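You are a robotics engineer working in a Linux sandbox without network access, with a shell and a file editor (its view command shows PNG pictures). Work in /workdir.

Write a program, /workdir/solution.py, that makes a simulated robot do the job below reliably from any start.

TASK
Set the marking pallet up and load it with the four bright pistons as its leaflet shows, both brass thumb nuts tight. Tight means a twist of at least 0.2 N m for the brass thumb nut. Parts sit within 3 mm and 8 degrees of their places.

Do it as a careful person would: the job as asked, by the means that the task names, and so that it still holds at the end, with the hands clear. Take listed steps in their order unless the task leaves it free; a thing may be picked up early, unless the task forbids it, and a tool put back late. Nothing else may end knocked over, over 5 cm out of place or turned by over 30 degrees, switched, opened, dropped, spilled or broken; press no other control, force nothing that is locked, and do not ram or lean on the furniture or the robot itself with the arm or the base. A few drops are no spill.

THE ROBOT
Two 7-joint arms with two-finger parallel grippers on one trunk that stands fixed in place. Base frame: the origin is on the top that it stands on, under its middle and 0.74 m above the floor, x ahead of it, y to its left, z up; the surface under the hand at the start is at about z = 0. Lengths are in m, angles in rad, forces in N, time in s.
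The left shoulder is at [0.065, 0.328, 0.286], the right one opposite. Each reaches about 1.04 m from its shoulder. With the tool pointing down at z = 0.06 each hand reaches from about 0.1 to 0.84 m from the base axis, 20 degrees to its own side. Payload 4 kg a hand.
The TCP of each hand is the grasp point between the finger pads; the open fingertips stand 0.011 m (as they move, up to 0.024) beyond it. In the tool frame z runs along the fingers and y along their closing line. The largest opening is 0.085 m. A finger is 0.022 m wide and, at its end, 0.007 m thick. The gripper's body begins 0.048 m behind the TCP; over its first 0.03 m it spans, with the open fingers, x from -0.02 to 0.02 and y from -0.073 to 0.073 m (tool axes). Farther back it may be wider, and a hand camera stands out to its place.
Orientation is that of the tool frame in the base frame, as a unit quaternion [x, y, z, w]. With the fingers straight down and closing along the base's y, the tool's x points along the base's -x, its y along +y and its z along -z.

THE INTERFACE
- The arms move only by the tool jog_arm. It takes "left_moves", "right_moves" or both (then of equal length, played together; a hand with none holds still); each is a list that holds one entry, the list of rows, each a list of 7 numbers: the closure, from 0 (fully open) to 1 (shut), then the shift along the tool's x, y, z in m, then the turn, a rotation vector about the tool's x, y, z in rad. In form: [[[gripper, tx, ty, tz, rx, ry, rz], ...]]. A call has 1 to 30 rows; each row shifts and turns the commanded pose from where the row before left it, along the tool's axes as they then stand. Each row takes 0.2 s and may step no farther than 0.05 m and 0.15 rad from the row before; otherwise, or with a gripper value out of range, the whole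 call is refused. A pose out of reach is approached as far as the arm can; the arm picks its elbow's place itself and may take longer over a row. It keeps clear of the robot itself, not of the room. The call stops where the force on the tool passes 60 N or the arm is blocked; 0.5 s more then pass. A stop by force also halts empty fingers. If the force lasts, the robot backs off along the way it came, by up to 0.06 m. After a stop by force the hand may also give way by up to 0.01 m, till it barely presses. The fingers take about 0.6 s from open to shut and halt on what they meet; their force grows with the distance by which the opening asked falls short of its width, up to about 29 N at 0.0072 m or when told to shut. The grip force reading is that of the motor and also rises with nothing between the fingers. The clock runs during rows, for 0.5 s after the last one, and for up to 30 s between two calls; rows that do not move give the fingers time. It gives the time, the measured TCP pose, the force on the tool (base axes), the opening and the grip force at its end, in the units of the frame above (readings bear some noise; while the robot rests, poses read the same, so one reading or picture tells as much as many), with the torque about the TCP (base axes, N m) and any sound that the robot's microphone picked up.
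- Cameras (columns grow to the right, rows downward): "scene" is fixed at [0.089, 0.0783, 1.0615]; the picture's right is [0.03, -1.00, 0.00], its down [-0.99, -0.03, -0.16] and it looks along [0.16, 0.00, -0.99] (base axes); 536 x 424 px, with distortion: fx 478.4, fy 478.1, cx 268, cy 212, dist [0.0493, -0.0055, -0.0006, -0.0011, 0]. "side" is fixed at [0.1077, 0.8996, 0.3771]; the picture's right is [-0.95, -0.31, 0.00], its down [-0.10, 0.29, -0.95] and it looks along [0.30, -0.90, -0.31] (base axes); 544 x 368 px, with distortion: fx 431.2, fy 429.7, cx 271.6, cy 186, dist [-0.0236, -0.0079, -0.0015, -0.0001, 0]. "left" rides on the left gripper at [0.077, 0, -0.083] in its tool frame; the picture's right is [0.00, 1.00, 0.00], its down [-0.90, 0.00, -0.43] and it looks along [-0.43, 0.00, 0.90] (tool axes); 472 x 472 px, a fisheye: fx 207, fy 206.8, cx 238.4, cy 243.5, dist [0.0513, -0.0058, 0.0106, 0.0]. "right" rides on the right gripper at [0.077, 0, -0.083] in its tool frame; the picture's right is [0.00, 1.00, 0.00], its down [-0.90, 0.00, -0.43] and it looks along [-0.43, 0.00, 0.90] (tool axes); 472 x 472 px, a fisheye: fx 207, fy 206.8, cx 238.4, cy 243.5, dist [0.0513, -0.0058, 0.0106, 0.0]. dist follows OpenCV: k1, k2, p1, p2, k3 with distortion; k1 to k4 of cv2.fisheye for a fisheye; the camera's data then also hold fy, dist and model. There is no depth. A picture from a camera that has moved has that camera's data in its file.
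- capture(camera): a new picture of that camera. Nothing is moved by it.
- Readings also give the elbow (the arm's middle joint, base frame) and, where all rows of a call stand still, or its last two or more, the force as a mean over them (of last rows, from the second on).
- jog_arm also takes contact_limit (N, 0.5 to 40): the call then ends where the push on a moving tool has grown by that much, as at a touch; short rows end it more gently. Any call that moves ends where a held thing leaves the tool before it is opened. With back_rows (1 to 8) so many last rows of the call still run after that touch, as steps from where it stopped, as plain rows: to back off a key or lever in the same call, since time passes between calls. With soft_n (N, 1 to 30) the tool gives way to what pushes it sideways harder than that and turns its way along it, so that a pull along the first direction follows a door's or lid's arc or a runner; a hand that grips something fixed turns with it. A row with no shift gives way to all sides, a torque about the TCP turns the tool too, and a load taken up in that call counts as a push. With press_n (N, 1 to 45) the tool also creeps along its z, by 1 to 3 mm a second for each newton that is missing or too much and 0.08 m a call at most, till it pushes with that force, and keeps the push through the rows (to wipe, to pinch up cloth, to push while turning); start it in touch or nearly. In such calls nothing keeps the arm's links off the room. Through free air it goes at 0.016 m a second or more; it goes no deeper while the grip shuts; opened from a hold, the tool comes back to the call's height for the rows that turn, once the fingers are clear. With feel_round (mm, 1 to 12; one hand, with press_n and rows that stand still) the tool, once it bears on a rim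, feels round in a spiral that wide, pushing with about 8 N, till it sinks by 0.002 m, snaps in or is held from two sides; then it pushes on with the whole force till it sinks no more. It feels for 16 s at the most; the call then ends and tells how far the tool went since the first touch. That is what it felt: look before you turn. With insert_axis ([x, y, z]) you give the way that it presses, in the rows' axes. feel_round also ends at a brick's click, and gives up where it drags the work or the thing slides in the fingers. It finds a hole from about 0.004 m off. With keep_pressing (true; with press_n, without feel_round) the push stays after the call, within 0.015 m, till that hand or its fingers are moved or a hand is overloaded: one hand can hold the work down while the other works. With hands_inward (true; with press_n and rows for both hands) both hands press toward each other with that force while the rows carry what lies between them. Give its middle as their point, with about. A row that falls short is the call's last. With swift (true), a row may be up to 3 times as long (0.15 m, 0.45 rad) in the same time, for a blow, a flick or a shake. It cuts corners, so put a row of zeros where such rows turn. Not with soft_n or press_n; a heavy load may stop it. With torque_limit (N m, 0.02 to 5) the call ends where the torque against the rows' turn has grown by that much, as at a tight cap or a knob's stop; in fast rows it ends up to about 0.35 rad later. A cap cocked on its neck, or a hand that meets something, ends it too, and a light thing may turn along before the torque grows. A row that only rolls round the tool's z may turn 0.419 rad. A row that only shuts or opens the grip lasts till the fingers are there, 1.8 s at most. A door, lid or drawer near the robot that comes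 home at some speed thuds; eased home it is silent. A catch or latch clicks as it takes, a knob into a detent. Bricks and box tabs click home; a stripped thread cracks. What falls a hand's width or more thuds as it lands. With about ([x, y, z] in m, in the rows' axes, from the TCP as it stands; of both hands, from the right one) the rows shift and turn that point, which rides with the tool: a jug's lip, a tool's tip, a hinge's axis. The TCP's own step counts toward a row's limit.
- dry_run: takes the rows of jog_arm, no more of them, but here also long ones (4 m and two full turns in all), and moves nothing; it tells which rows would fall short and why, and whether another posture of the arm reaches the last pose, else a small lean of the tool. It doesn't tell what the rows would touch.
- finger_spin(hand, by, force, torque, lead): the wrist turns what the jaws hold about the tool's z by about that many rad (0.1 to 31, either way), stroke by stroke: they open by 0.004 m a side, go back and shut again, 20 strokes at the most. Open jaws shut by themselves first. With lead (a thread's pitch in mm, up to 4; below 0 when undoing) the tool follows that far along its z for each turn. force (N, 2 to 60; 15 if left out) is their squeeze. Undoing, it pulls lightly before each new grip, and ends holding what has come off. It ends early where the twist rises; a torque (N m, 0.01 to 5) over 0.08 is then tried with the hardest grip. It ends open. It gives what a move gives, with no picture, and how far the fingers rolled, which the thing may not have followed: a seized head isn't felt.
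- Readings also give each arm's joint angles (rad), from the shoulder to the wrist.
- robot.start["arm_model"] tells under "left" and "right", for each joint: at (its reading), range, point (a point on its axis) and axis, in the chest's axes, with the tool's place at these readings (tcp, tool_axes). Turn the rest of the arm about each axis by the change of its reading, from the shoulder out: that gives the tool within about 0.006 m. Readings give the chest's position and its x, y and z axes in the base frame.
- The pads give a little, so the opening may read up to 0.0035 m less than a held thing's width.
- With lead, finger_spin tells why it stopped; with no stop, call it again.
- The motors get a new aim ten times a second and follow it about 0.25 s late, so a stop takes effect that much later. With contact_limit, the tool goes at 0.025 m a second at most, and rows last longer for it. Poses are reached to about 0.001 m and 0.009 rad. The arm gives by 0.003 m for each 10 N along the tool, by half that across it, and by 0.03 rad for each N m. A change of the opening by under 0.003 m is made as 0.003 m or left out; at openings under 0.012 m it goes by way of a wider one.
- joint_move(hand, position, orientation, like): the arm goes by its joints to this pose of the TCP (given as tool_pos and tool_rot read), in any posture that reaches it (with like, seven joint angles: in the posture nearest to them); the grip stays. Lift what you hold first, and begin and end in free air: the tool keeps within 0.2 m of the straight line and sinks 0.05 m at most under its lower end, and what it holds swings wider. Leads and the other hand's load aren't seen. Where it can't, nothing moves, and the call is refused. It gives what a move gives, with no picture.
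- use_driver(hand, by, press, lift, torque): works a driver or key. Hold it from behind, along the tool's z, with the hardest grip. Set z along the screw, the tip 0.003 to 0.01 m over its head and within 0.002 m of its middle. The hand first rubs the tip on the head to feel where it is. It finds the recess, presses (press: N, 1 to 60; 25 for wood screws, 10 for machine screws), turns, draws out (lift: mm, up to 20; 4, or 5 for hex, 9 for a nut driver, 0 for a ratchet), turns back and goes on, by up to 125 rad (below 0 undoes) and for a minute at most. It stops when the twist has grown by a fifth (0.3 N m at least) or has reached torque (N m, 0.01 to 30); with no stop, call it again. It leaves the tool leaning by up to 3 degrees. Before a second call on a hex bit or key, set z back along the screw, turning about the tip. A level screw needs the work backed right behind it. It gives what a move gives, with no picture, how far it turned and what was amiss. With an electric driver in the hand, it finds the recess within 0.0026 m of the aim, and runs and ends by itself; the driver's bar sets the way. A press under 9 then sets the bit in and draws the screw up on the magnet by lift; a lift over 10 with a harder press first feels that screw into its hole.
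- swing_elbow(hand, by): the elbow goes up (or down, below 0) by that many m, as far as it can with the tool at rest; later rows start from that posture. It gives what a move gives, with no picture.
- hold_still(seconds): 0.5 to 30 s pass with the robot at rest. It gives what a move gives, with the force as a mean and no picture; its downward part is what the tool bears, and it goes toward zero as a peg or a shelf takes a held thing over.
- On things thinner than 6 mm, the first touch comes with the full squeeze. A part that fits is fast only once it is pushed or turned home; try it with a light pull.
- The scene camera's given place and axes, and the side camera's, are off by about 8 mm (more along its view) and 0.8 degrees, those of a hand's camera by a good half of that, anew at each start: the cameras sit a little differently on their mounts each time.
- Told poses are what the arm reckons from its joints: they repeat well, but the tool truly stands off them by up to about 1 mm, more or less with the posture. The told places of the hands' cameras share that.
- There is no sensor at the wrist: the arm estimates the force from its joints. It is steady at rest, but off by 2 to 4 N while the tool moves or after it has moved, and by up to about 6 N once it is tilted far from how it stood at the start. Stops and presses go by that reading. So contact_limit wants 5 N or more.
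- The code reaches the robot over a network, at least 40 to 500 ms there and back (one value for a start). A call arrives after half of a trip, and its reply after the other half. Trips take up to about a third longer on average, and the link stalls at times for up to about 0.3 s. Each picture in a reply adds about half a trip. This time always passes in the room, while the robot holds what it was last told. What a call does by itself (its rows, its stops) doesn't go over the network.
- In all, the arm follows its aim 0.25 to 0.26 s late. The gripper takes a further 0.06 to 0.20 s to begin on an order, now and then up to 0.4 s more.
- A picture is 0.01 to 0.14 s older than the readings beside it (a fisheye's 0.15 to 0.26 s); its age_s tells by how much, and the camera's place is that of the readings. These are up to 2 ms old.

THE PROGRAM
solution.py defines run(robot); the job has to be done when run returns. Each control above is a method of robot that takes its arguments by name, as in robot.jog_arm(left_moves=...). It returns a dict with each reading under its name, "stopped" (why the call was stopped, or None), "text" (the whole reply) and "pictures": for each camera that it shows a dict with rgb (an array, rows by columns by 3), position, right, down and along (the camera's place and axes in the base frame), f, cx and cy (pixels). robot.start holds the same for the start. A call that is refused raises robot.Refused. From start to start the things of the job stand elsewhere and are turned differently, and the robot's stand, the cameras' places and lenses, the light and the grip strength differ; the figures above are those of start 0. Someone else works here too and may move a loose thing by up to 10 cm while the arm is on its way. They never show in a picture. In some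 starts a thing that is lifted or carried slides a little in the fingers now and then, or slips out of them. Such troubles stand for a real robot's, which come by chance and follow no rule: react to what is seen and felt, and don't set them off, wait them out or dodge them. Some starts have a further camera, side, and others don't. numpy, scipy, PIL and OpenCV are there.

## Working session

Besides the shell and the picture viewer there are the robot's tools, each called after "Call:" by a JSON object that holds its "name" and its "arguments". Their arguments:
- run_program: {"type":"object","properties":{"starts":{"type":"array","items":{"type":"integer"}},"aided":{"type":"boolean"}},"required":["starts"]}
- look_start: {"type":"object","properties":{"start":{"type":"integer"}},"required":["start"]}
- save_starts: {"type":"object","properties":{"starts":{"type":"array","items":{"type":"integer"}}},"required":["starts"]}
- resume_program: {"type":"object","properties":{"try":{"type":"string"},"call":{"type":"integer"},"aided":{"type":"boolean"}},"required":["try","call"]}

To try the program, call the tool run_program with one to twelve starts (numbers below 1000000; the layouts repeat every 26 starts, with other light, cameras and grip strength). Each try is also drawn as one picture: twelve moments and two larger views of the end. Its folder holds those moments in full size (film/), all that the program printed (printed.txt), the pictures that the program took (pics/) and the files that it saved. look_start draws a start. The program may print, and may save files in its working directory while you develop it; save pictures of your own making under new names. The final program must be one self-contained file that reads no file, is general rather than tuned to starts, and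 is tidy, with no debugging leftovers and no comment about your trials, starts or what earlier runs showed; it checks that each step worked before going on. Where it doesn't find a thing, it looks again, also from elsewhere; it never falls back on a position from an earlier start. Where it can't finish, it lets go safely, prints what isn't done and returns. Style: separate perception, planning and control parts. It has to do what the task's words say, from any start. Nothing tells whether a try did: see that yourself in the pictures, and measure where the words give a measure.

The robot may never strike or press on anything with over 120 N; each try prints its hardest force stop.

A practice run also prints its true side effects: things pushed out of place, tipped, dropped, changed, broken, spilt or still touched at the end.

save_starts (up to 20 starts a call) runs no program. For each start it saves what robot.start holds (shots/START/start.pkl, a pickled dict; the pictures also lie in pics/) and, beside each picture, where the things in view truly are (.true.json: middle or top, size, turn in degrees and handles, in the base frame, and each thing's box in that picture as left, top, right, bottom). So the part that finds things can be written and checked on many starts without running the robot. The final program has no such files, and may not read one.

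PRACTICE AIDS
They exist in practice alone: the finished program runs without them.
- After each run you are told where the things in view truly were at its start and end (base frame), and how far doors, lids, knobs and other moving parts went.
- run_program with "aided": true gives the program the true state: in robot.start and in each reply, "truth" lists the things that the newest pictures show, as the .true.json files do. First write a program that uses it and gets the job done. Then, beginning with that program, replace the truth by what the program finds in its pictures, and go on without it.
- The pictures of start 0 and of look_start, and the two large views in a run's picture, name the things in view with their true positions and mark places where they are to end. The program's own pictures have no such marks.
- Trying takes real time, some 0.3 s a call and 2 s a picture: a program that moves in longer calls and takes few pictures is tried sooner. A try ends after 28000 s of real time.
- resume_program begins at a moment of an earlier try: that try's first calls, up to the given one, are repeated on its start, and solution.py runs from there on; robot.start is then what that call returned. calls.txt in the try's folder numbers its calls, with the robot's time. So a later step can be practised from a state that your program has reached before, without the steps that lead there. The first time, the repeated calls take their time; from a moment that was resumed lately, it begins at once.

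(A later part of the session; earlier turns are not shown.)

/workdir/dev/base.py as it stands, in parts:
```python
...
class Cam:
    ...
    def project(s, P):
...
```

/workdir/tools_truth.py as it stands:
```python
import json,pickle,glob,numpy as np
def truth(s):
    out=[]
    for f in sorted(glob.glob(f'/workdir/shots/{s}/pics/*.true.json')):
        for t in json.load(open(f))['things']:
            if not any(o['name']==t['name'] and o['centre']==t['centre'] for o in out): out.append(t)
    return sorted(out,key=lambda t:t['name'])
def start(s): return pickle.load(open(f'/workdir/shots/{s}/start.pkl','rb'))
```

View /workdir/runs/005_start0/film.png

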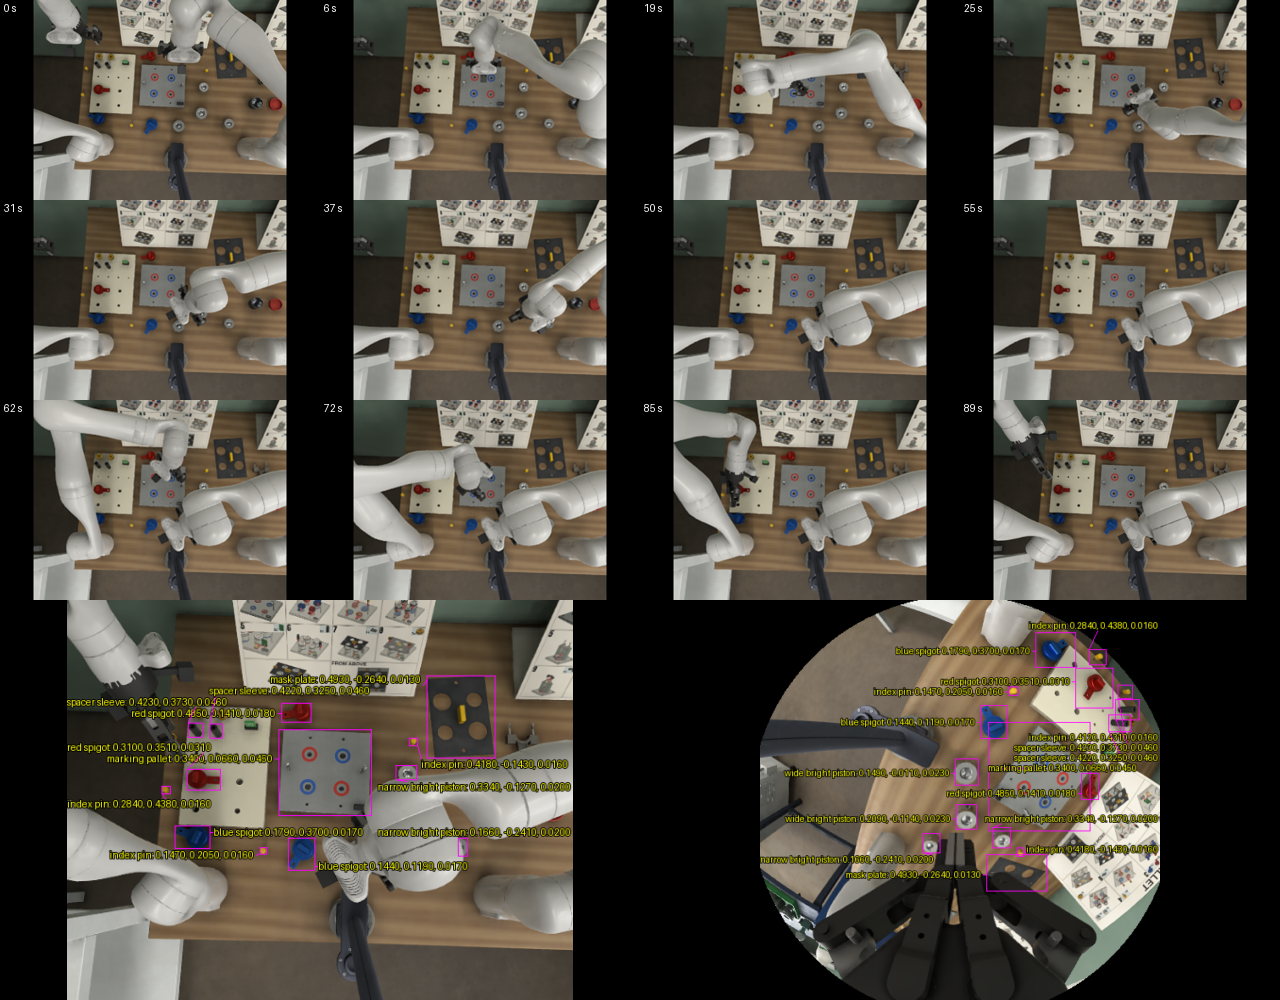

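```bash
cd /workdir; python3 -c "
import cv2, numpy as np
ims=[]
for s in [1,2,3,5,7,9,13,16,17,18,20,24]:
    im=cv2.imread(f'shots/{s}/pics/000_side.png')
    im=cv2.resize(im,(480,325),interpolation=cv2.INTER_AREA)
    cv2.putText(im,str(s),(10,30),0,1,(0,255,255),2)
    ims.append(im)
cv2.imwrite('tmp/m.png',np.vstack([np.hstack(ims[i:i+4]) for i in (0,4,8)]))
import pickle
print(pickle.load(open(f'runs/005_start0/palR_2.pkl','rb'))['r'])
"
```

```text
{'stopped': None, 'text': 'taken', 'taken': ''}
```

View /workdir/tmp/m.png

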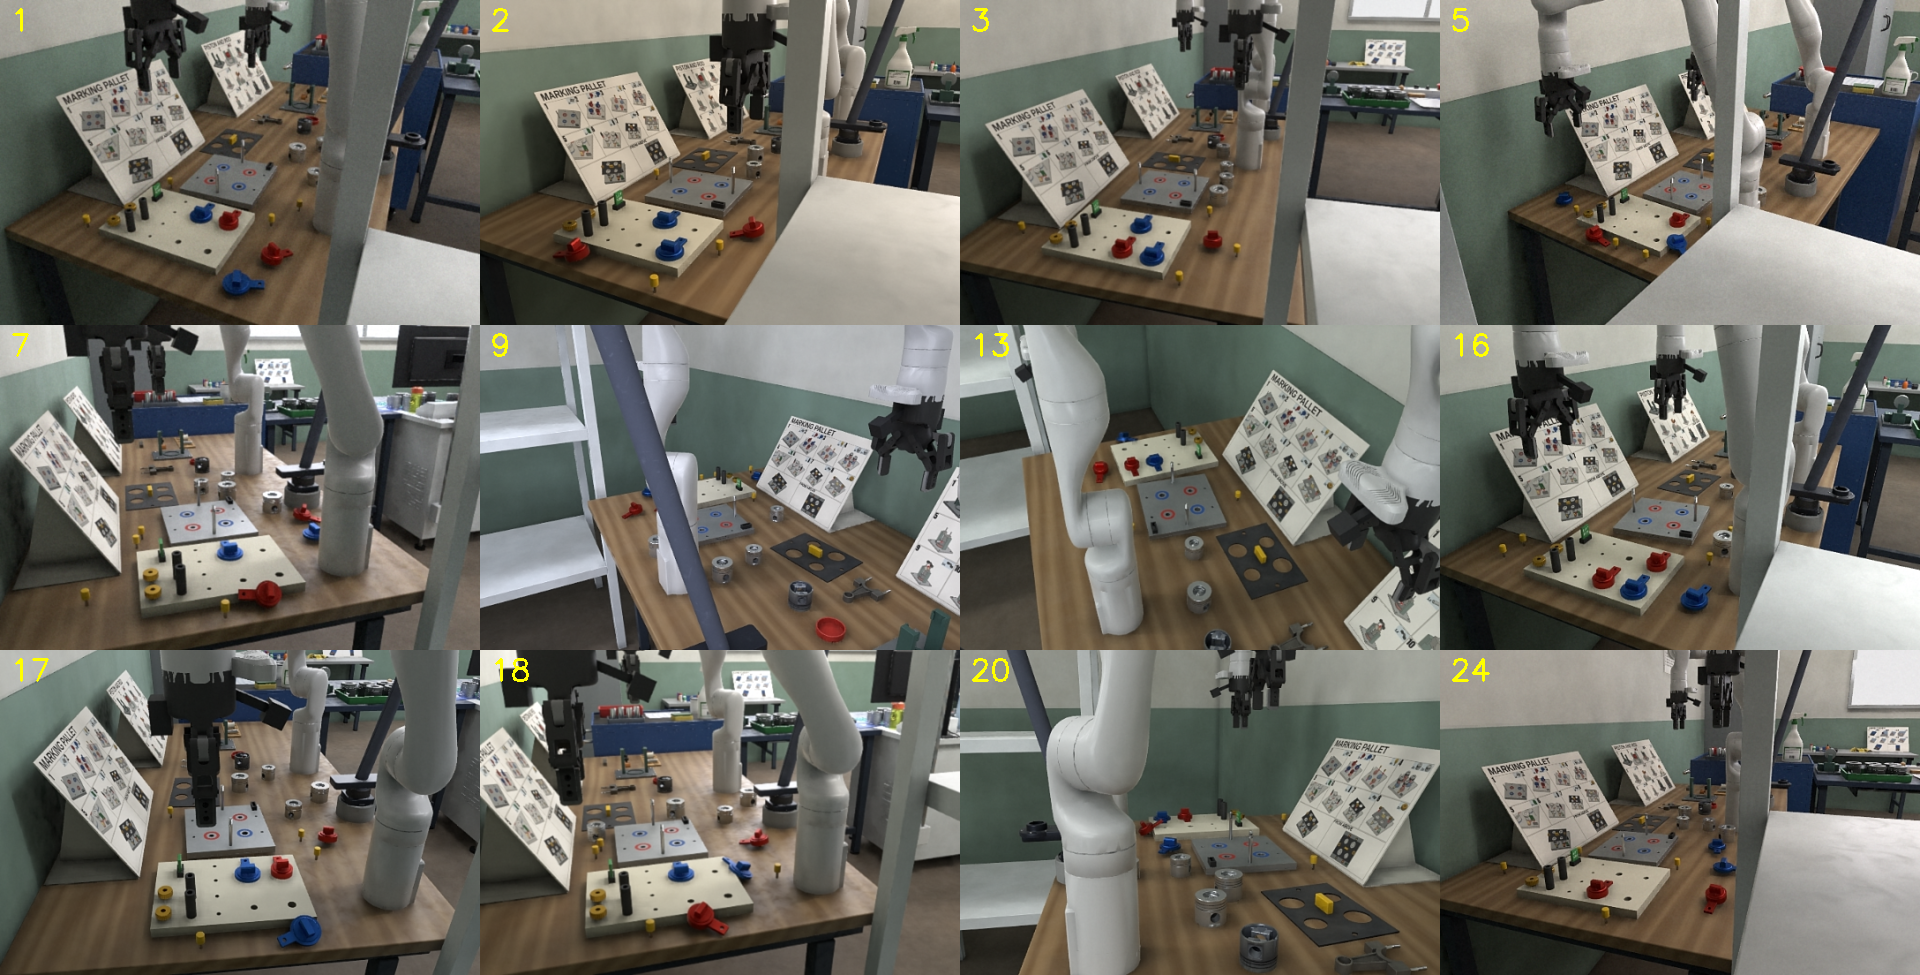

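```bash
cd /workdir
cat > dev/view.py <<'E'
import sys; sys.path.insert(0,'/workdir/dev')
from base import *
def load(f): return Cam(pickle.load(open(f,'rb'))['pic'])
def top(C,c,z,half,n=600,yaw=0):
    g=np.linspace(-half,half,n); U,V=np.meshgrid(g,g)
    ex=np.array([np.cos(yaw),np.sin(yaw),0]); ey=np.array([-np.sin(yaw),np.cos(yaw),0])
    P=np.array([c[0],c[1],z])+U[...,None]*ex-V[...,None]*ey
    uv=C.project(P).astype(np.float32)
    return cv2.remap(C.rgb,uv[...,0],uv[...,1],cv2.INTER_CUBIC)[...,::-1].copy()
def persp(C,c,half,n=500,up=(0,0,1),gamma=1):
    c=np.array(c,float); d=c-C.pos; d/=np.linalg.norm(d); r=np.cross(d,up); r/=np.linalg.norm(r); dn=np.cross(d,r)
    g=np.linspace(-half,half,n); U,V=np.meshgrid(g,g)
    uv=C.project(c+U[...,None]*r+V[...,None]*dn).astype(np.float32)
    im=cv2.remap(C.rgb,uv[...,0],uv[...,1],cv2.INTER_CUBIC)[...,::-1].copy()
    return (255*(im/255.)**gamma).astype(np.uint8)
def grid(ims,cols):
    ims=list(ims)
    while len(ims)%cols: ims.append(np.zeros_like(ims[0]))
    return np.vstack([np.hstack(ims[i:i+cols]) for i in range(0,len(ims),cols)])
E
python3 -c "
import sys; sys.path.insert(0,'dev')
from view import *
ims=[top(load(f'runs/005_start0/{n}.pkl'),(0.34,0.066),0.016,0.12,720,np.radians(-91)) for n in ['palR_1','palR_2']]
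cv2.imwrite('tmp/a.png',grid(ims,2))
"
```

```text
(no output)
```

View /workdir/tmp/a.png

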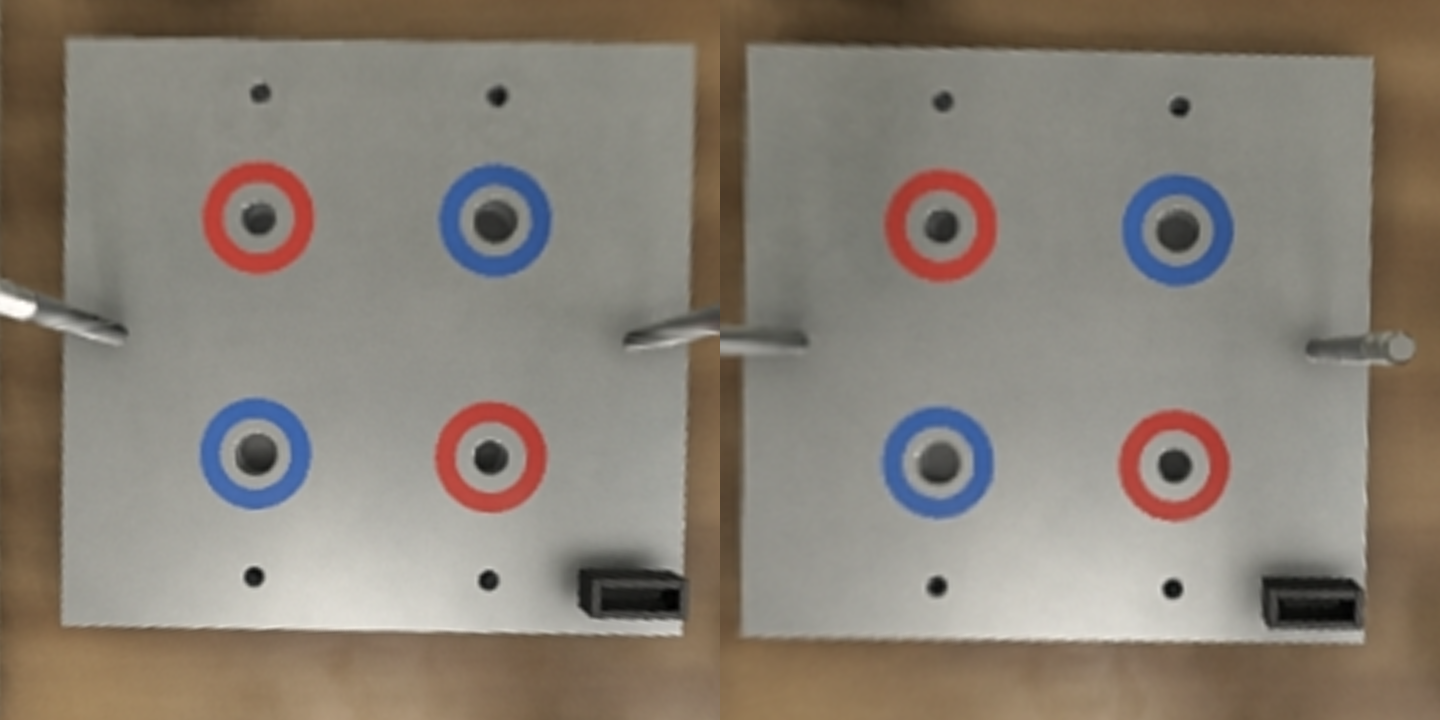

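```bash
cd /workdir; cat > tmp/room.py <<'E'
import sys; sys.path.insert(0,'dev'); sys.path.insert(0,'.')
from view import *
from tools_truth import *
ims=[]
for s in [0,1,3,5,6,9,16,20]:
    d=start(s); C=Cam(d['pictures']['scene'])
    sl=max([t['centre'] for t in truth(s) if 'sleeve' in t['name']],key=lambda c:c[1])
    x0,y0=0.3,sl[1]-0.3
    im=top(C,(x0,y0),0,0.6,480,-np.pi/2)
    f=lambda x,y:(int(240-(y-y0)*400),int(240-(x-x0)*400))
    for x in np.arange(-.2,.9,.1):
        for y in np.arange(-.6,1.3,.1): cv2.circle(im,f(x,y),1,(0,255,255),-1)
    for p in [(0,0),(.06,.33),(.06,-.33)]: cv2.circle(im,f(*p),18,(0,0,255),1)
    cv2.putText(im,str(s),(10,30),0,1,(0,255,255),2)
    ims.append(im)
cv2.imwrite('tmp/a.png',grid(ims,4))
E
python3 tmp/room.py
```

```text
(no output)
```

View /workdir/tmp/a.png

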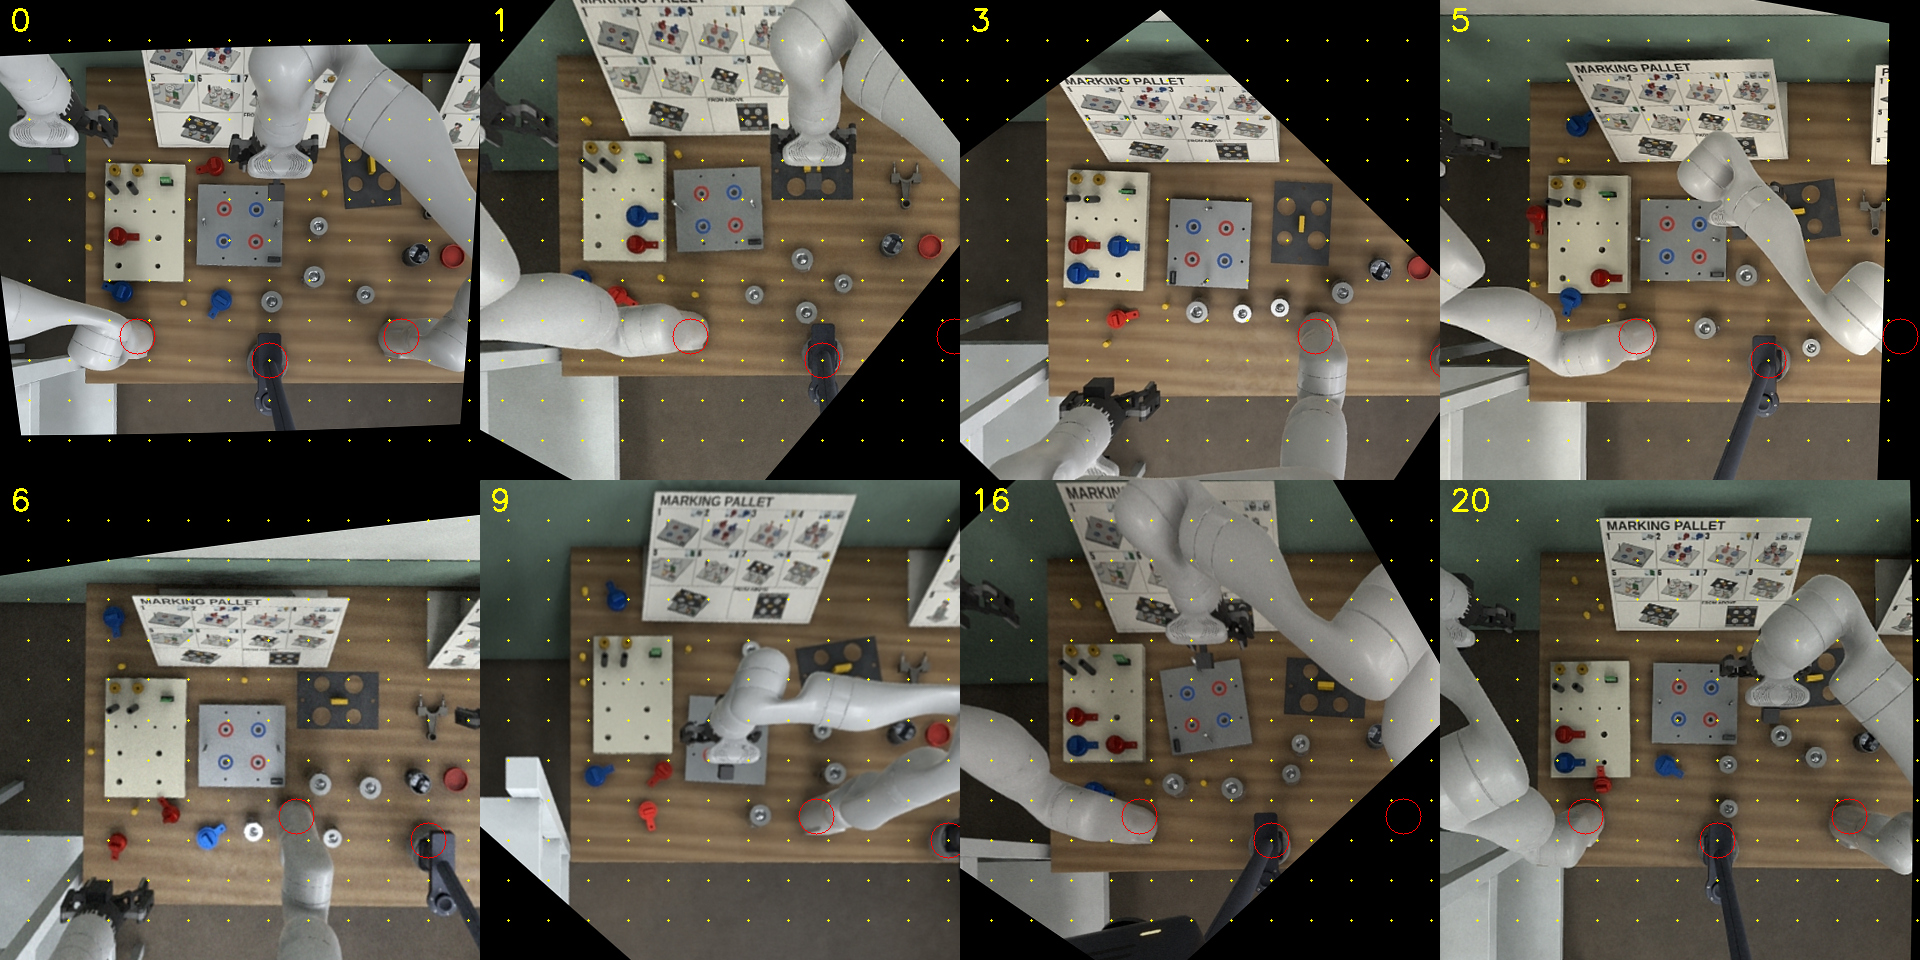

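```bash
cd /workdir; cat > tmp/room2.py <<'E'
import sys; sys.path.insert(0,'dev'); sys.path.insert(0,'.')
from view import *
from tools_truth import *
import itertools
def line(im,C,a,b,k,col):
    P=np.linspace(a,b,30); z=(P-C.pos)@C.R[:,2]
    P=P[z>0.05]
    if len(P)<2: return
    uv=(C.project(P)+.5)*k-.5
    uv=uv[(np.abs(uv)<3000).all(1)]
    if len(uv)>1: cv2.polylines(im,[np.round(uv).astype(np.int32)],False,col,1)
def box(im,C,lo,hi,k,col):
    c=np.array(list(itertools.product(*zip(lo,hi))))
    for i in range(8):
        for b in (1,2,4):
            if not i&b: line(im,C,c[i],c[i|b],k,col)
def draw(s,cam,k=1.3):
    d=start(s); C=Cam(d['pictures'][cam])
    sl=max([t['centre'] for t in truth(s) if 'sleeve' in t['name']],key=lambda c:c[1])
    o=np.array([round((sl[0]-0.438)*20)/20,round((sl[1]-0.37)*20)/20,0])
    im=cv2.resize(C.rgb[...,::-1],None,fx=k,fy=k,interpolation=cv2.INTER_CUBIC)
    box(im,C,o+[-0.06,-1.3,-.03],o+[0.74,0.45,0],k,(0,255,255))
    box(im,C,o+[-1,0.47,-.74],o+[0.06,0.9,1.1],k,(0,0,255))
    box(im,C,[-.14,-.03,.06],[.06,.03,.11],k,(0,255,0))
    box(im,C,[-.05,-.05,0],[.05,.05,.06],k,(0,255,0))
    line(im,C,[-.02,0,.1],[-.3,0,.7],k,(0,255,0))
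    q=o+np.array([[.545,-.15,0],[.545,.27,0],[.71,.27,.27],[.71,-.15,.27]])
    for i in range(4): line(im,C,q[i],q[(i+1)%4],k,(255,0,255))
    cv2.putText(im,str(s),(10,30),0,1,(0,255,255),2)
    out=np.zeros((int(424*k)+1,int(544*k)+1,3),np.uint8); out[:im.shape[0],:im.shape[1]]=im[:out.shape[0]]
    return out
if __name__=='__main__':
    cv2.imwrite('tmp/a.png',grid([draw(17,'side',1.2),draw(9,'side',1.2),draw(5,'side',1.2),draw(5,'scene',1.2),draw(9,'scene',1.2),draw(17,'scene',1.2)],3))
E
python3 tmp/room2.py
```

```text
(no output)
```

View /workdir/tmp/a.png

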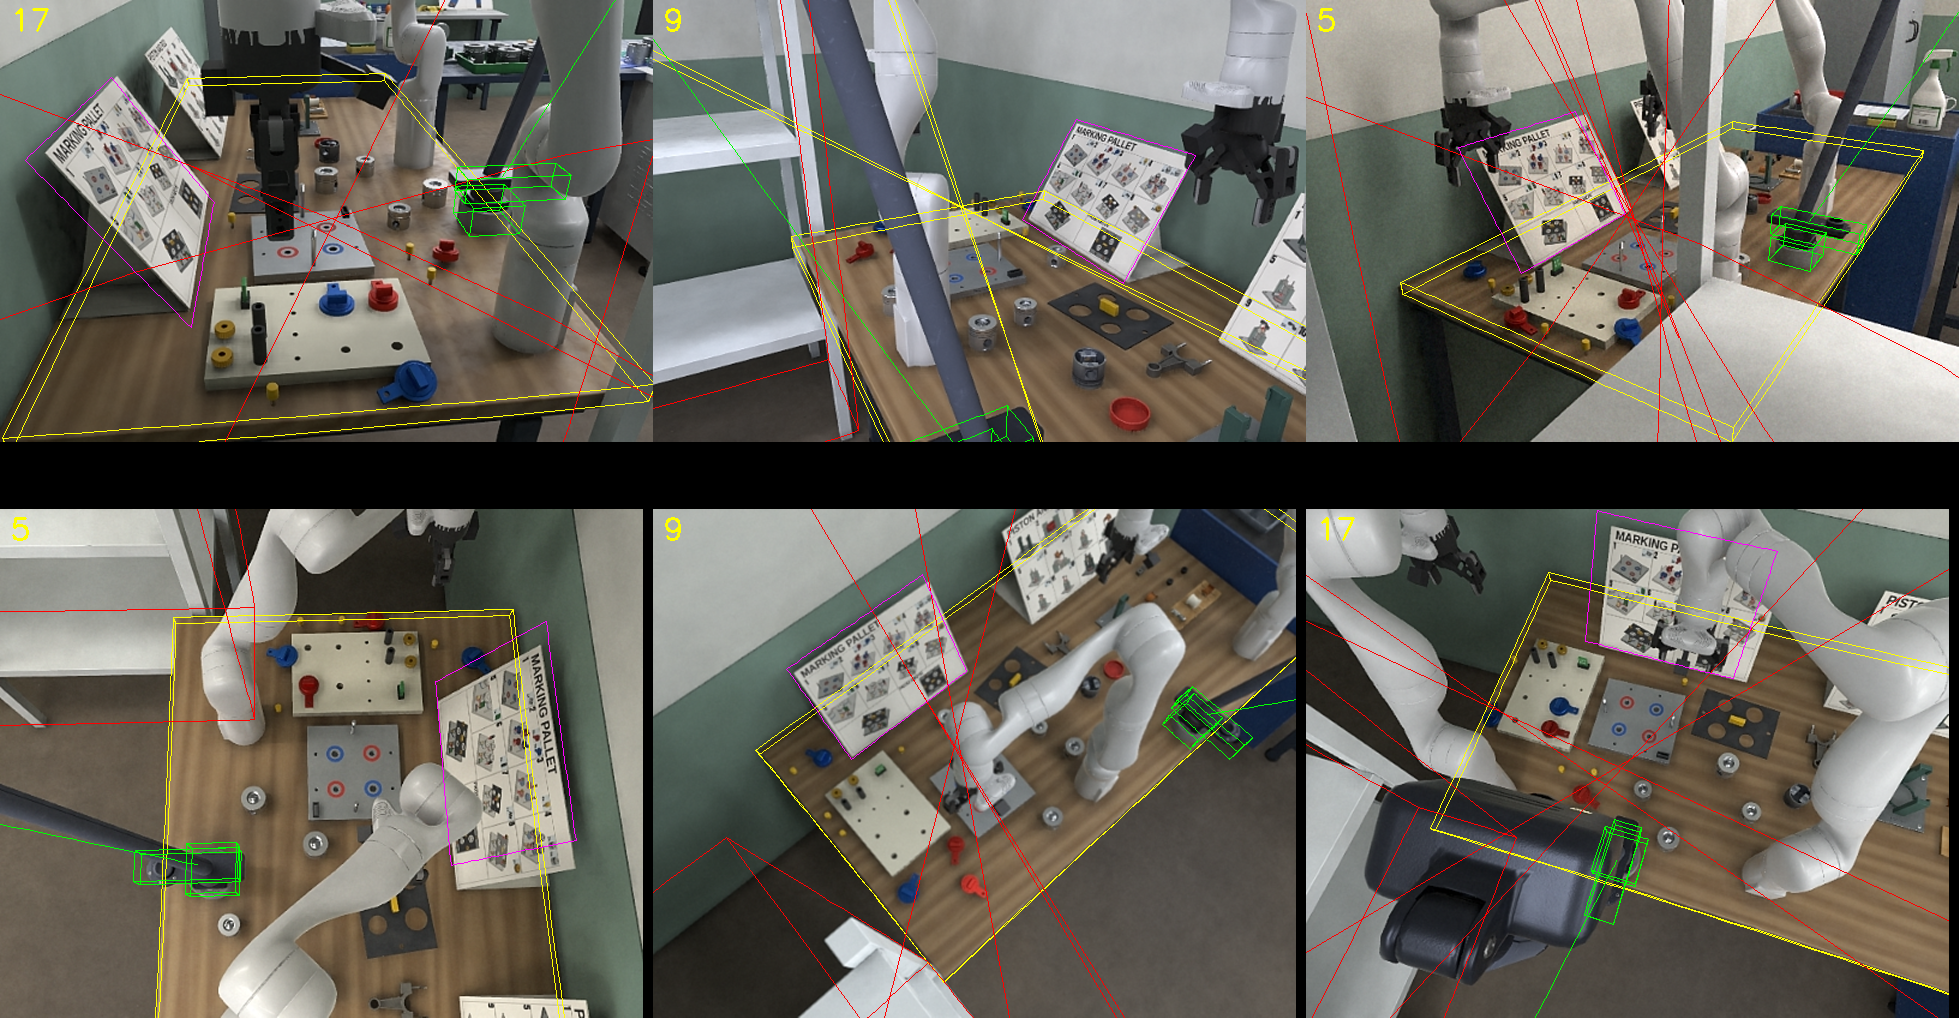

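```bash
cd /workdir; python3 -c "
import sys; sys.path.insert(0,'dev')
from base import *
from tools_truth import *
np.set_printoptions(precision=4,suppress=True)
for s in (0,19):
  d=start(s)
  for side in ('left','right'):
    m=d['arm_model'][side]
    P=np.array(m['point']+[m['tcp']]); A=np.array(m['axis']); T=np.array(m['tool_axes']).T
    for i in range(6,-1,-1):
        R=Rot.from_rotvec(-m['at'][i]*A[i]/np.linalg.norm(A[i])).as_matrix()
        P[i+1:]=(P[i+1:]-P[i])@R.T+P[i]; A[i+1:]=A[i+1:]@R.T; T=R@T
    print(side); print(np.c_[P[:7],A]); print(P[7],T.ravel())
"

```

```text
left
[[ 0.06    0.33   -0.1283  0.      0.     -1.    ]
 [ 0.06    0.3354  0.      0.0001  1.      0.    ]
 [ 0.0601  0.3417  0.2104  0.     -0.      1.    ]
 [ 0.0601  0.3355  0.4208  0.0001  1.      0.0001]
 [ 0.0601  0.329   0.6293  0.0001 -0.0001  1.    ]
 [ 0.0601  0.3288  0.7352  0.0002  1.      0.0001]
 [ 0.0602  0.3286  0.9027  0.0002 -0.      1.    ]]
[0.0602 0.3287 1.0447] [-1.     -0.0002  0.0002  0.0002 -1.     -0.      0.0002 -0.      1.    ]
right
[[ 0.06   -0.33   -0.1283  0.      0.      1.    ]
 [ 0.06   -0.3354 -0.      0.      1.      0.    ]
 [ 0.06   -0.3417  0.2104 -0.0001 -0.     -1.    ]
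 [ 0.06   -0.3354  0.4208 -0.      1.      0.    ]
 [ 0.06   -0.3291  0.6293  0.0001  0.     -1.    ]
 [ 0.06   -0.3289  0.7352 -0.      1.      0.    ]
 [ 0.06   -0.3287  0.9026  0.0001  0.     -1.    ]]
[ 0.06   -0.3287  1.0447] [-1.     -0.     -0.0001  0.     -1.     -0.     -0.0001 -0.      1.    ]
left
[[ 0.06    0.33   -0.1283  0.      0.     -1.    ]
 [ 0.06    0.3354  0.      0.0001  1.      0.    ]
 [ 0.06    0.3417  0.2104 -0.0001  0.      1.    ]
 [ 0.06    0.3354  0.4208  0.0001  1.      0.0001]
 [ 0.06    0.329   0.6292 -0.0001 -0.0001  1.    ]
 [ 0.0599  0.3289  0.7352  0.0001  1.      0.    ]
 [ 0.06    0.3286  0.9027 -0.0001 -0.0001  1.    ]]
[0.0599 0.3286 1.0447] [-1.     -0.0002 -0.0001  0.0002 -1.     -0.0001 -0.0001 -0.0001  1.    ]
right
[[ 0.06   -0.33   -0.1283  0.      0.      1.    ]
 [ 0.06   -0.3354  0.     -0.      1.      0.    ]
 [ 0.06   -0.3417  0.2104 -0.     -0.0001 -1.    ]
 [ 0.06   -0.3354  0.4208  0.      1.      0.    ]
 [ 0.06   -0.329   0.6292 -0.0001  0.     -1.    ]
 [ 0.06   -0.3288  0.7352  0.0001  1.     -0.    ]
 [ 0.06   -0.3286  0.9027  0.      0.     -1.    ]]
[ 0.06   -0.3286  1.0447] [-1. -0. -0.  0. -1. -0. -0. -0.  1.]
```

```bash
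cd /workdir; mkdir -p src; cat > src/10_geometry.py <<'E'
# ======================================================================================
# Geometry
# ======================================================================================

MM = 0.001
X, Y, Z = np.eye(3)
TOOL_DOWN = np.diag([-1.0, 1.0, -1.0])


def unit(v):
    v = np.asarray(v, float)
    return v / np.maximum(np.linalg.norm(v, axis=-1, keepdims=True), 1e-12)


def norm(v):
    return np.linalg.norm(v, axis=-1)


def wrap(angle, period=2 * np.pi):
    return (angle + period / 2) % period - period / 2


def turn(axis, angle):
    """Rotation matrices about one unit axis by any array of angles."""
    k = np.array([[0, -axis[2], axis[1]], [axis[2], 0, -axis[0]], [-axis[1], axis[0], 0.0]])
    angle = np.asarray(angle, float)[..., None, None]
    return np.eye(3) + np.sin(angle) * k + (1 - np.cos(angle)) * (k @ k)


def rotation(rotvec):
    return Rotation.from_rotvec(rotvec).as_matrix()


def rotvec(matrix):
    return Rotation.from_matrix(matrix).as_rotvec()


def pose(position=(0, 0, 0), matrix=None):
    """Homogeneous transforms; arrays of positions or matrices give arrays of them."""
    position = np.asarray(position, float)
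    matrix = np.eye(3) if matrix is None else np.asarray(matrix, float)
    out = np.zeros(np.broadcast_shapes(position.shape[:-1], matrix.shape[:-2]) + (4, 4))
    out[..., :3, :3], out[..., :3, 3], out[..., 3, 3] = matrix, position, 1
    return out


def flat_pose(x, y, z, yaw=0.0):
    return pose((x, y, z), turn(Z, yaw))


def inverse(frame):
    back = np.swapaxes(frame[..., :3, :3], -1, -2)
    return pose(-np.einsum("...ij,...j->...i", back, frame[..., :3, 3]), back)


def apply(frame, points):
    """Points (n, 3) carried by one transform or by each of an array of them."""
    points = np.asarray(points, float)
    if frame.ndim == 2:
        return points @ frame[:3, :3].T + frame[:3, 3]
    return points @ np.swapaxes(frame[..., :3, :3], -1, -2) + frame[..., None, :3, 3]


def shifted(frame, offset):
    out = frame.copy()
    out[..., :3, 3] += offset
    return out


def turned(frame, matrix, about):
    """A pose after a rotation, given in base axes, about a point."""
    about = np.asarray(about, float)
    return pose(about - matrix @ about, matrix) @ frame


def between(a, b, share):
    """Poses on the straight way from a to b."""
    share = np.asarray(share, float)[..., None]
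    spin = rotation(share * rotvec(a[:3, :3].T @ b[:3, :3]))
    return pose(a[:3, 3] + share * (b[:3, 3] - a[:3, 3]), a[:3, :3] @ spin)


def gap(a, b):
    """Distance and angle between two poses."""
    return norm(a[:3, 3] - b[:3, 3]), norm(rotvec(a[:3, :3].T @ b[:3, :3]))


def yaw_of(frame):
    return math.atan2(frame[1, 0] - frame[0, 1], frame[0, 0] + frame[1, 1])


def tilt_of(frame):
    return np.arccos(np.clip(frame[..., 2, 2], -1, 1))


def swing(a, b):
    """The shortest rotation that takes direction a to direction b."""
    axis = np.cross(a, b)
    if norm(axis) < 1e-9:
        axis = np.cross(a, X if abs(a[0]) < 0.9 else Y) * 1e-9
    return turn(unit(axis), math.atan2(norm(axis), float(np.dot(a, b))))
E
cat > src/00_head.py <<'E'
"""Sets the marking pallet up and loads it as its leaflet shows.

The leaflet's order: spigots, index pins, pistons, key, spacer sleeves, mask plate, thumb nuts.
The file has four layers: models of the robot and the parts, perception, planning and control.
"""

import itertools
import math
from dataclasses import dataclass, field

import cv2
import numpy as np
from scipy import ndimage
from scipy.optimize import least_squares
from scipy.spatial.transform import Rotation
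E
cat > src/20_chain.py <<'E'
# ======================================================================================
# Model of the robot
# ======================================================================================


class Chain:
    """Kinematics of one seven-joint arm, for whole arrays of postures at once."""

    def __init__(self, model, chest):
        points = np.array(model["point"] + [model["tcp"]], float)
        axes = unit(model["axis"])
        tool = np.array(model["tool_axes"], float).T
        for i in range(6, -1, -1):
            back = turn(axes[i], -model["at"][i])
            points[i + 1:] = (points[i + 1:] - points[i]) @ back.T + points[i]
            axes[i + 1:] = axes[i + 1:] @ back.T
            tool = back @ tool
        points += chest
        self.points, self.axes = points[:7], np.round(axes)
        self.home = pose(points[7], np.round(tool))
        self.low, self.high = np.array(model["range"], float).T
        self.sense = self.axes.sum(axis=1)
        self.shoulder = np.array([*points[0, :2], points[1, 2]])
        self.upper, self.fore, self.hand = np.diff(points[[1, 3, 5, 7], 2])

    def links(self, q):
        frame, out = np.eye(4), []
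        for i in range(7):
            spin = turn(self.axes[i], q[..., i])
            frame = frame @ pose(self.points[i] - spin @ self.points[i], spin)
            out.append(frame)
        return out

    def tool(self, q):
        return self.links(q)[-1] @ self.home

    def joints(self, q):
        """Shoulder, elbow and wrist centres and the tool's pose."""
        links = self.links(q)
        places = [apply(links[i], [[*self.shoulder[:2], self.points[i, 2]]])[..., 0, :]
                  for i in (1, 3, 5)]
        return (*places, links[-1] @ self.home)

    def refine(self, q, goal, rounds=5):
        """The least change of posture that brings the tool to its goal, and what is left over."""
        for i in range(rounds + 1):
            links = self.links(q)
            tool = links[-1] @ self.home
            spin = 0.5 * np.cross(tool[..., :3, :3], goal[..., :3, :3], axis=-2).sum(axis=-1)
            miss = np.concatenate([goal[..., :3, 3] - tool[..., :3, 3], 0.3 * spin], axis=-1)
            if i == rounds:
                return q, norm(miss)
            columns = []
            for link, axis, point in zip(links, self.axes, self.points):
                axis = link[..., :3, :3] @ axis
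                lever = tool[..., :3, 3] - link[..., :3, :3] @ point - link[..., :3, 3]
                columns.append(np.concatenate([np.cross(axis, lever), 0.3 * axis], axis=-1))
            jacobian = np.stack(columns, axis=-1)
            back = np.swapaxes(jacobian, -1, -2)
            step = back @ np.linalg.solve(jacobian @ back + 2e-5 * np.eye(6), miss[..., None])
            q = q + np.clip(step[..., 0], -0.3, 0.3)

    def solve(self, goal, swivel):
        """Postures with the elbow swivelled out of the upright plane, and whether they exist."""
        reach = goal[..., :3, 3] - self.hand * goal[..., :3, 2] - self.shoulder
        span, along = norm(reach), unit(reach)
        aside = unit(np.cross(Z, along))
        up = np.cross(along, aside)
        cosine = (self.upper ** 2 + span ** 2 - self.fore ** 2) / (2 * self.upper * span)
        lift = np.arccos(np.clip(cosine, -1, 0.9999))[..., None]
        swivel = np.asarray(swivel, float)[..., None]
        upper = along * np.cos(lift) + np.sin(lift) * (up * np.cos(swivel) + aside * np.sin(swivel))
        fore = unit(reach - self.upper * upper)
        lean = np.where(np.sum(upper * along * [1, 1, 0], axis=-1) < 0, -1.0, 1.0)
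        a1, a2 = self._polar(upper, lean)
        frame = turn(Z, a1) @ turn(Y, a2)
        a3, a4 = self._polar(np.einsum("...ji,...j->...i", frame, fore), 1.0)
        frame = frame @ turn(Z, a3) @ turn(Y, a4)
        rest = np.swapaxes(frame, -1, -2) @ goal[..., :3, :3] @ self.home[:3, :3].T
        a5, a6 = self._polar(rest[..., 2], np.where(rest[..., 0, 2] < 0, -1.0, 1.0))
        rest = np.swapaxes(turn(Z, a5) @ turn(Y, a6), -1, -2) @ rest
        a7 = np.arctan2(rest[..., 1, 0], rest[..., 0, 0])
        q = np.stack([a1, a2, a3, a4, a5, a6, a7], axis=-1) * self.sense
        q, miss = self.refine(q, goal, 2)
        q = wrap(q)
        return q, (miss < 1.5 * MM) & (cosine < 1)

    @staticmethod
    def _polar(direction, sign):
        x, y, z = np.moveaxis(direction, -1, 0)
        return np.arctan2(sign * y, sign * x), sign * np.arccos(np.clip(z, -1, 1))

    def slack(self, q):
        """How far each joint is from its nearer limit."""
        return np.minimum(q - self.low, self.high - q)
E
cat > dev/arm0.py <<'E'
import pickle
np.set_printoptions(precision=4, suppress=True, linewidth=200)
class Arm:
    def __init__(s, robot, side):
        s.robot, s.side, s.grip = robot, side, 0.0
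        s.ch = Chain(robot.start['arm_model'][side], robot.start['chest position'])
        s.take(robot.start); s.aim = s.T.copy()
    def take(s, r):
        s.last = r
        s.T = pose(r[s.side + '_tool_pos'], Rotation.from_quat(r[s.side + '_tool_rot']).as_matrix())
        s.q = np.array(r[s.side + '_joint angles']); s.F = np.array(r[s.side + '_ft_force']); s.op = r[s.side + '_opening']
    def extra(s, r):
        keys = ('time', 'left_', 'right_', 'chest', 'right joints', 'left joints')
        return ' | '.join(l for l in r['text'].split('\n') if not l.startswith(keys))
    def report(s, what, G, r):
        print(s.side, what, G[:3, 3], 'err', np.round((s.T[:3, 3] - G[:3, 3])*1000, 1), np.round(rotvec(s.T[:3, :3] @ G[:3, :3].T), 3), 'F', s.F, 'op', s.op, 't', r['time'], s.extra(r))
    def go(s, G=None, grip=None, step=0.045, rot=0.14, hold=0, **kw):
        G = s.aim if G is None else G
        if grip is not None: s.grip = grip
        d, a = gap(s.aim, G); n = max(1, int(math.ceil(max(d/step, a/rot))))
        W = between(s.aim, G, np.linspace(0, 1, n + 1)); D = inverse(W[:-1]) @ W[1:]
        rows = [[s.grip, *x[:3, 3], *rotvec(x[:3, :3])] for x in D] + [[s.grip, 0, 0, 0, 0, 0, 0]]*hold
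        qp = s.q.copy()
        for w in between(s.T, G, np.linspace(0, 1, 4*n + 1))[1:]: qp, _ = s.ch.refine(qp, w, 2)
        for i in range(0, len(rows), 30):
            r = s.robot.jog_arm(**{s.side + '_moves': [[[float(v) for v in w] for w in rows[i:i+30]]]}, **kw)
            s.take(r)
            if r['stopped']: break
        d, a = gap(s.T, G)
        s.aim = s.T.copy() if r['stopped'] or d > 0.004 or a > 0.04 else G.copy()
        s.report('go', G, r)
        if np.abs(s.q - qp).max() > 0.03: print('    q', s.q, 'pred', np.round(qp, 3))
        return r
    def jump(s, G, swivel=None):
        sw = np.radians(np.arange(-50, 51, 10)) if swivel is None else np.array([swivel])
        q, ok = s.ch.solve(np.broadcast_to(G, (len(sw), 4, 4)), sw)
        cost = sw**2 + 0.2*q[:, 4]**2 + 100*(~ok) + 100*(s.ch.slack(q).min(1) < 0.05)
        i = int(np.argmin(cost))
        if cost[i] > 50: print('NO IK', G[:3, 3], q[i]); return None
        try:
            r = s.robot.joint_move(hand=s.side, position=G[:3, 3].tolist(), orientation=Rotation.from_matrix(G[:3, :3]).as_quat().tolist(), like=q[i].tolist())
        except s.robot.Refused as e:
            print('REFUSED', e); return None
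        s.take(r); s.aim = G.copy() if gap(s.T, G)[0] < 0.004 else s.T.copy()
        s.report('jump', G, r)
        if np.abs(s.q - q[i]).max() > 0.03: print('    q', s.q, 'asked', np.round(q[i], 3))
        return r
    def look(s, name, cam=None):
        cam = cam or s.side
        p = s.robot.capture(camera=cam)['pictures'][cam]
        pickle.dump(dict(pic=p, T=s.T, q=s.q, op=s.op, r={k: v for k, v in s.last.items() if k != 'pictures'}), open(name + '.pkl', 'wb'))
CAMT = np.array([0.077, 0, -0.083])
def tool(p, yaw=0, pitch=0): return pose(p, turn(Z, math.radians(yaw)) @ turn(Y, -math.radians(pitch)) @ TOOL_DOWN)
def vpose(target, dist, yaw, pitch, off=0.0):
    R = tool((0, 0, 0), yaw, pitch)[:3, :3]
    return pose(np.array(target) - R @ np.array([math.sin(off), 0, math.cos(off)])*dist - R @ CAMT, R)
def view(a, name, *args):
    if a.jump(vpose(*args)): a.go(); a.look(name)
E
cat > dev/e3.py <<'E'
def run(robot):
    a = Arm(robot, 'right'); l = Arm(robot, 'left')
    P = [0.34, 0.066, 0.016]
    l.jump(tool([0.42, 0.40, 0.30]))
    k = 0
    for args in [(0.26, 0, 0, -.1), (0.2, 0, 0, -.1), (0.2, 90, 0, -.1), (0.2, -90, 0, -.1), (0.2, 180, 0, -.1), (0.22, 90, 25, -.1), (0.22, 0, 30, -.1), (0.22, 40, -15, 0.3)]:
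        view(a, 'palR_%d' % k, P, *args); k += 1
    a.go(tool([0.35, -0.1, 0.2]))
    view(a, 'mask0', [0.493, -0.264, 0.0], 0.19, 0, 0, -0.1)
    view(a, 'mask1', [0.493, -0.264, 0.0], 0.19, -90, 0, -0.1)
    view(a, 'mask2', [0.493, -0.264, 0.0], 0.17, 30, 35, -0.1)
    a.go(tool([0.40, -0.15, 0.2]))
    view(a, 'npis0', [0.334, -0.127, 0.04], 0.14, 0, 0, 0.0)
    view(a, 'npis1', [0.334, -0.127, 0.02], 0.14, 110, 20, -0.5)
    a.go(tool([0.35, -0.1, 0.2], 90))
    view(a, 'wpis0', [0.209, -0.114, 0.04], 0.14, 90, 0, 0.0)
    view(a, 'wpis1', [0.209, -0.114, 0.02], 0.14, 100, 20, -0.5)
    a.go(tool([0.35, -0.1, 0.2], 90))
    a.jump(tool([0.4, -0.25, 0.3]))
    l.go(tool([0.42, 0.33, 0.2]))
    for g in (0.0, 0.4, 0.7, 0.85, 1.0):
        l.go(tool([0.40, 0.32, 0.06 + 0.07]), grip=g, hold=3); l.look('fing_%d' % (g*100))
    l.go(grip=0.0)
    view(l, 'kit0', [0.43, 0.33, 0.03], 0.17, 0, 0, -0.1)
    view(l, 'kit1', [0.43, 0.33, 0.03], 0.17, -90, 0, -0.1)
    view(l, 'kit2', [0.45, 0.33, 0.03], 0.16, -90, 35, 0.0)
    view(l, 'kit3', [0.43, 0.30, 0.03], 0.16, 0, 20, -0.2)
    view(l, 'kit4', [0.31, 0.351, 0.03], 0.14, 0, 0, 0.0)
    l.go(tool([0.4, 0.35, 0.3]))
    k = 0
    for args in [(0.25, 0, 0, -.1), (0.2, -90, 0, -.1), (0.2, 90, 0, -.1), (0.22, -90, 25, -.1)]:
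        view(l, 'palL_%d' % k, P, *args); k += 1
    l.go(tool([0.4, 0.35, 0.3]))
    l.go(tool([0.42, 0.25, 0.3]))
    a.jump(pose([0.40, 0.05, 0.17], turn(X, math.radians(80)) @ tool((0,0,0), 90)[:3, :3])); a.go(); a.look('grip0')
    l.jump(tool([0.42, 0.25, 0.3], 90)); a.look('grip1')
E
cat src/00_head.py src/10_geometry.py src/20_chain.py dev/arm0.py dev/e3.py > solution.py; python3 -c "
from solution import *
from tools_truth import *
d=start(0)
for s in ('left','right'):
    c=Chain(d['arm_model'][s],d['chest position']); q=np.array(d[s+'_joint angles']); T=c.tool(q); print(T[:3,3],d[s+'_tool_pos'],c.solve(T,0.0),c.solve(T,0.5),c.joints(q)[1])
"
```

```text
[0.4169 0.3484 0.3246] [0.4173, 0.3484, 0.3251] (array([-0.0545,  0.1209,  0.0016,  1.6723, -0.0004,  1.3489, -3.0858]), np.True_) (array([-1.0384,  0.3924, -1.3727,  1.6452,  0.3882,  1.427 ,  2.7642]), np.True_) [0.1585 0.527  0.6447]
[0.3762 0.0164 0.319 ] [0.3759, 0.0164, 0.319] (array([0.8294, 0.3861, 0.0005, 1.3349, 0.0009, 1.421 , 2.3122]), np.True_) (array([ 1.3956,  0.4802,  0.9327,  1.3582, -0.3803,  1.4889,  2.6528]), np.True_) [ 0.1668 -0.2131  0.6756]
```

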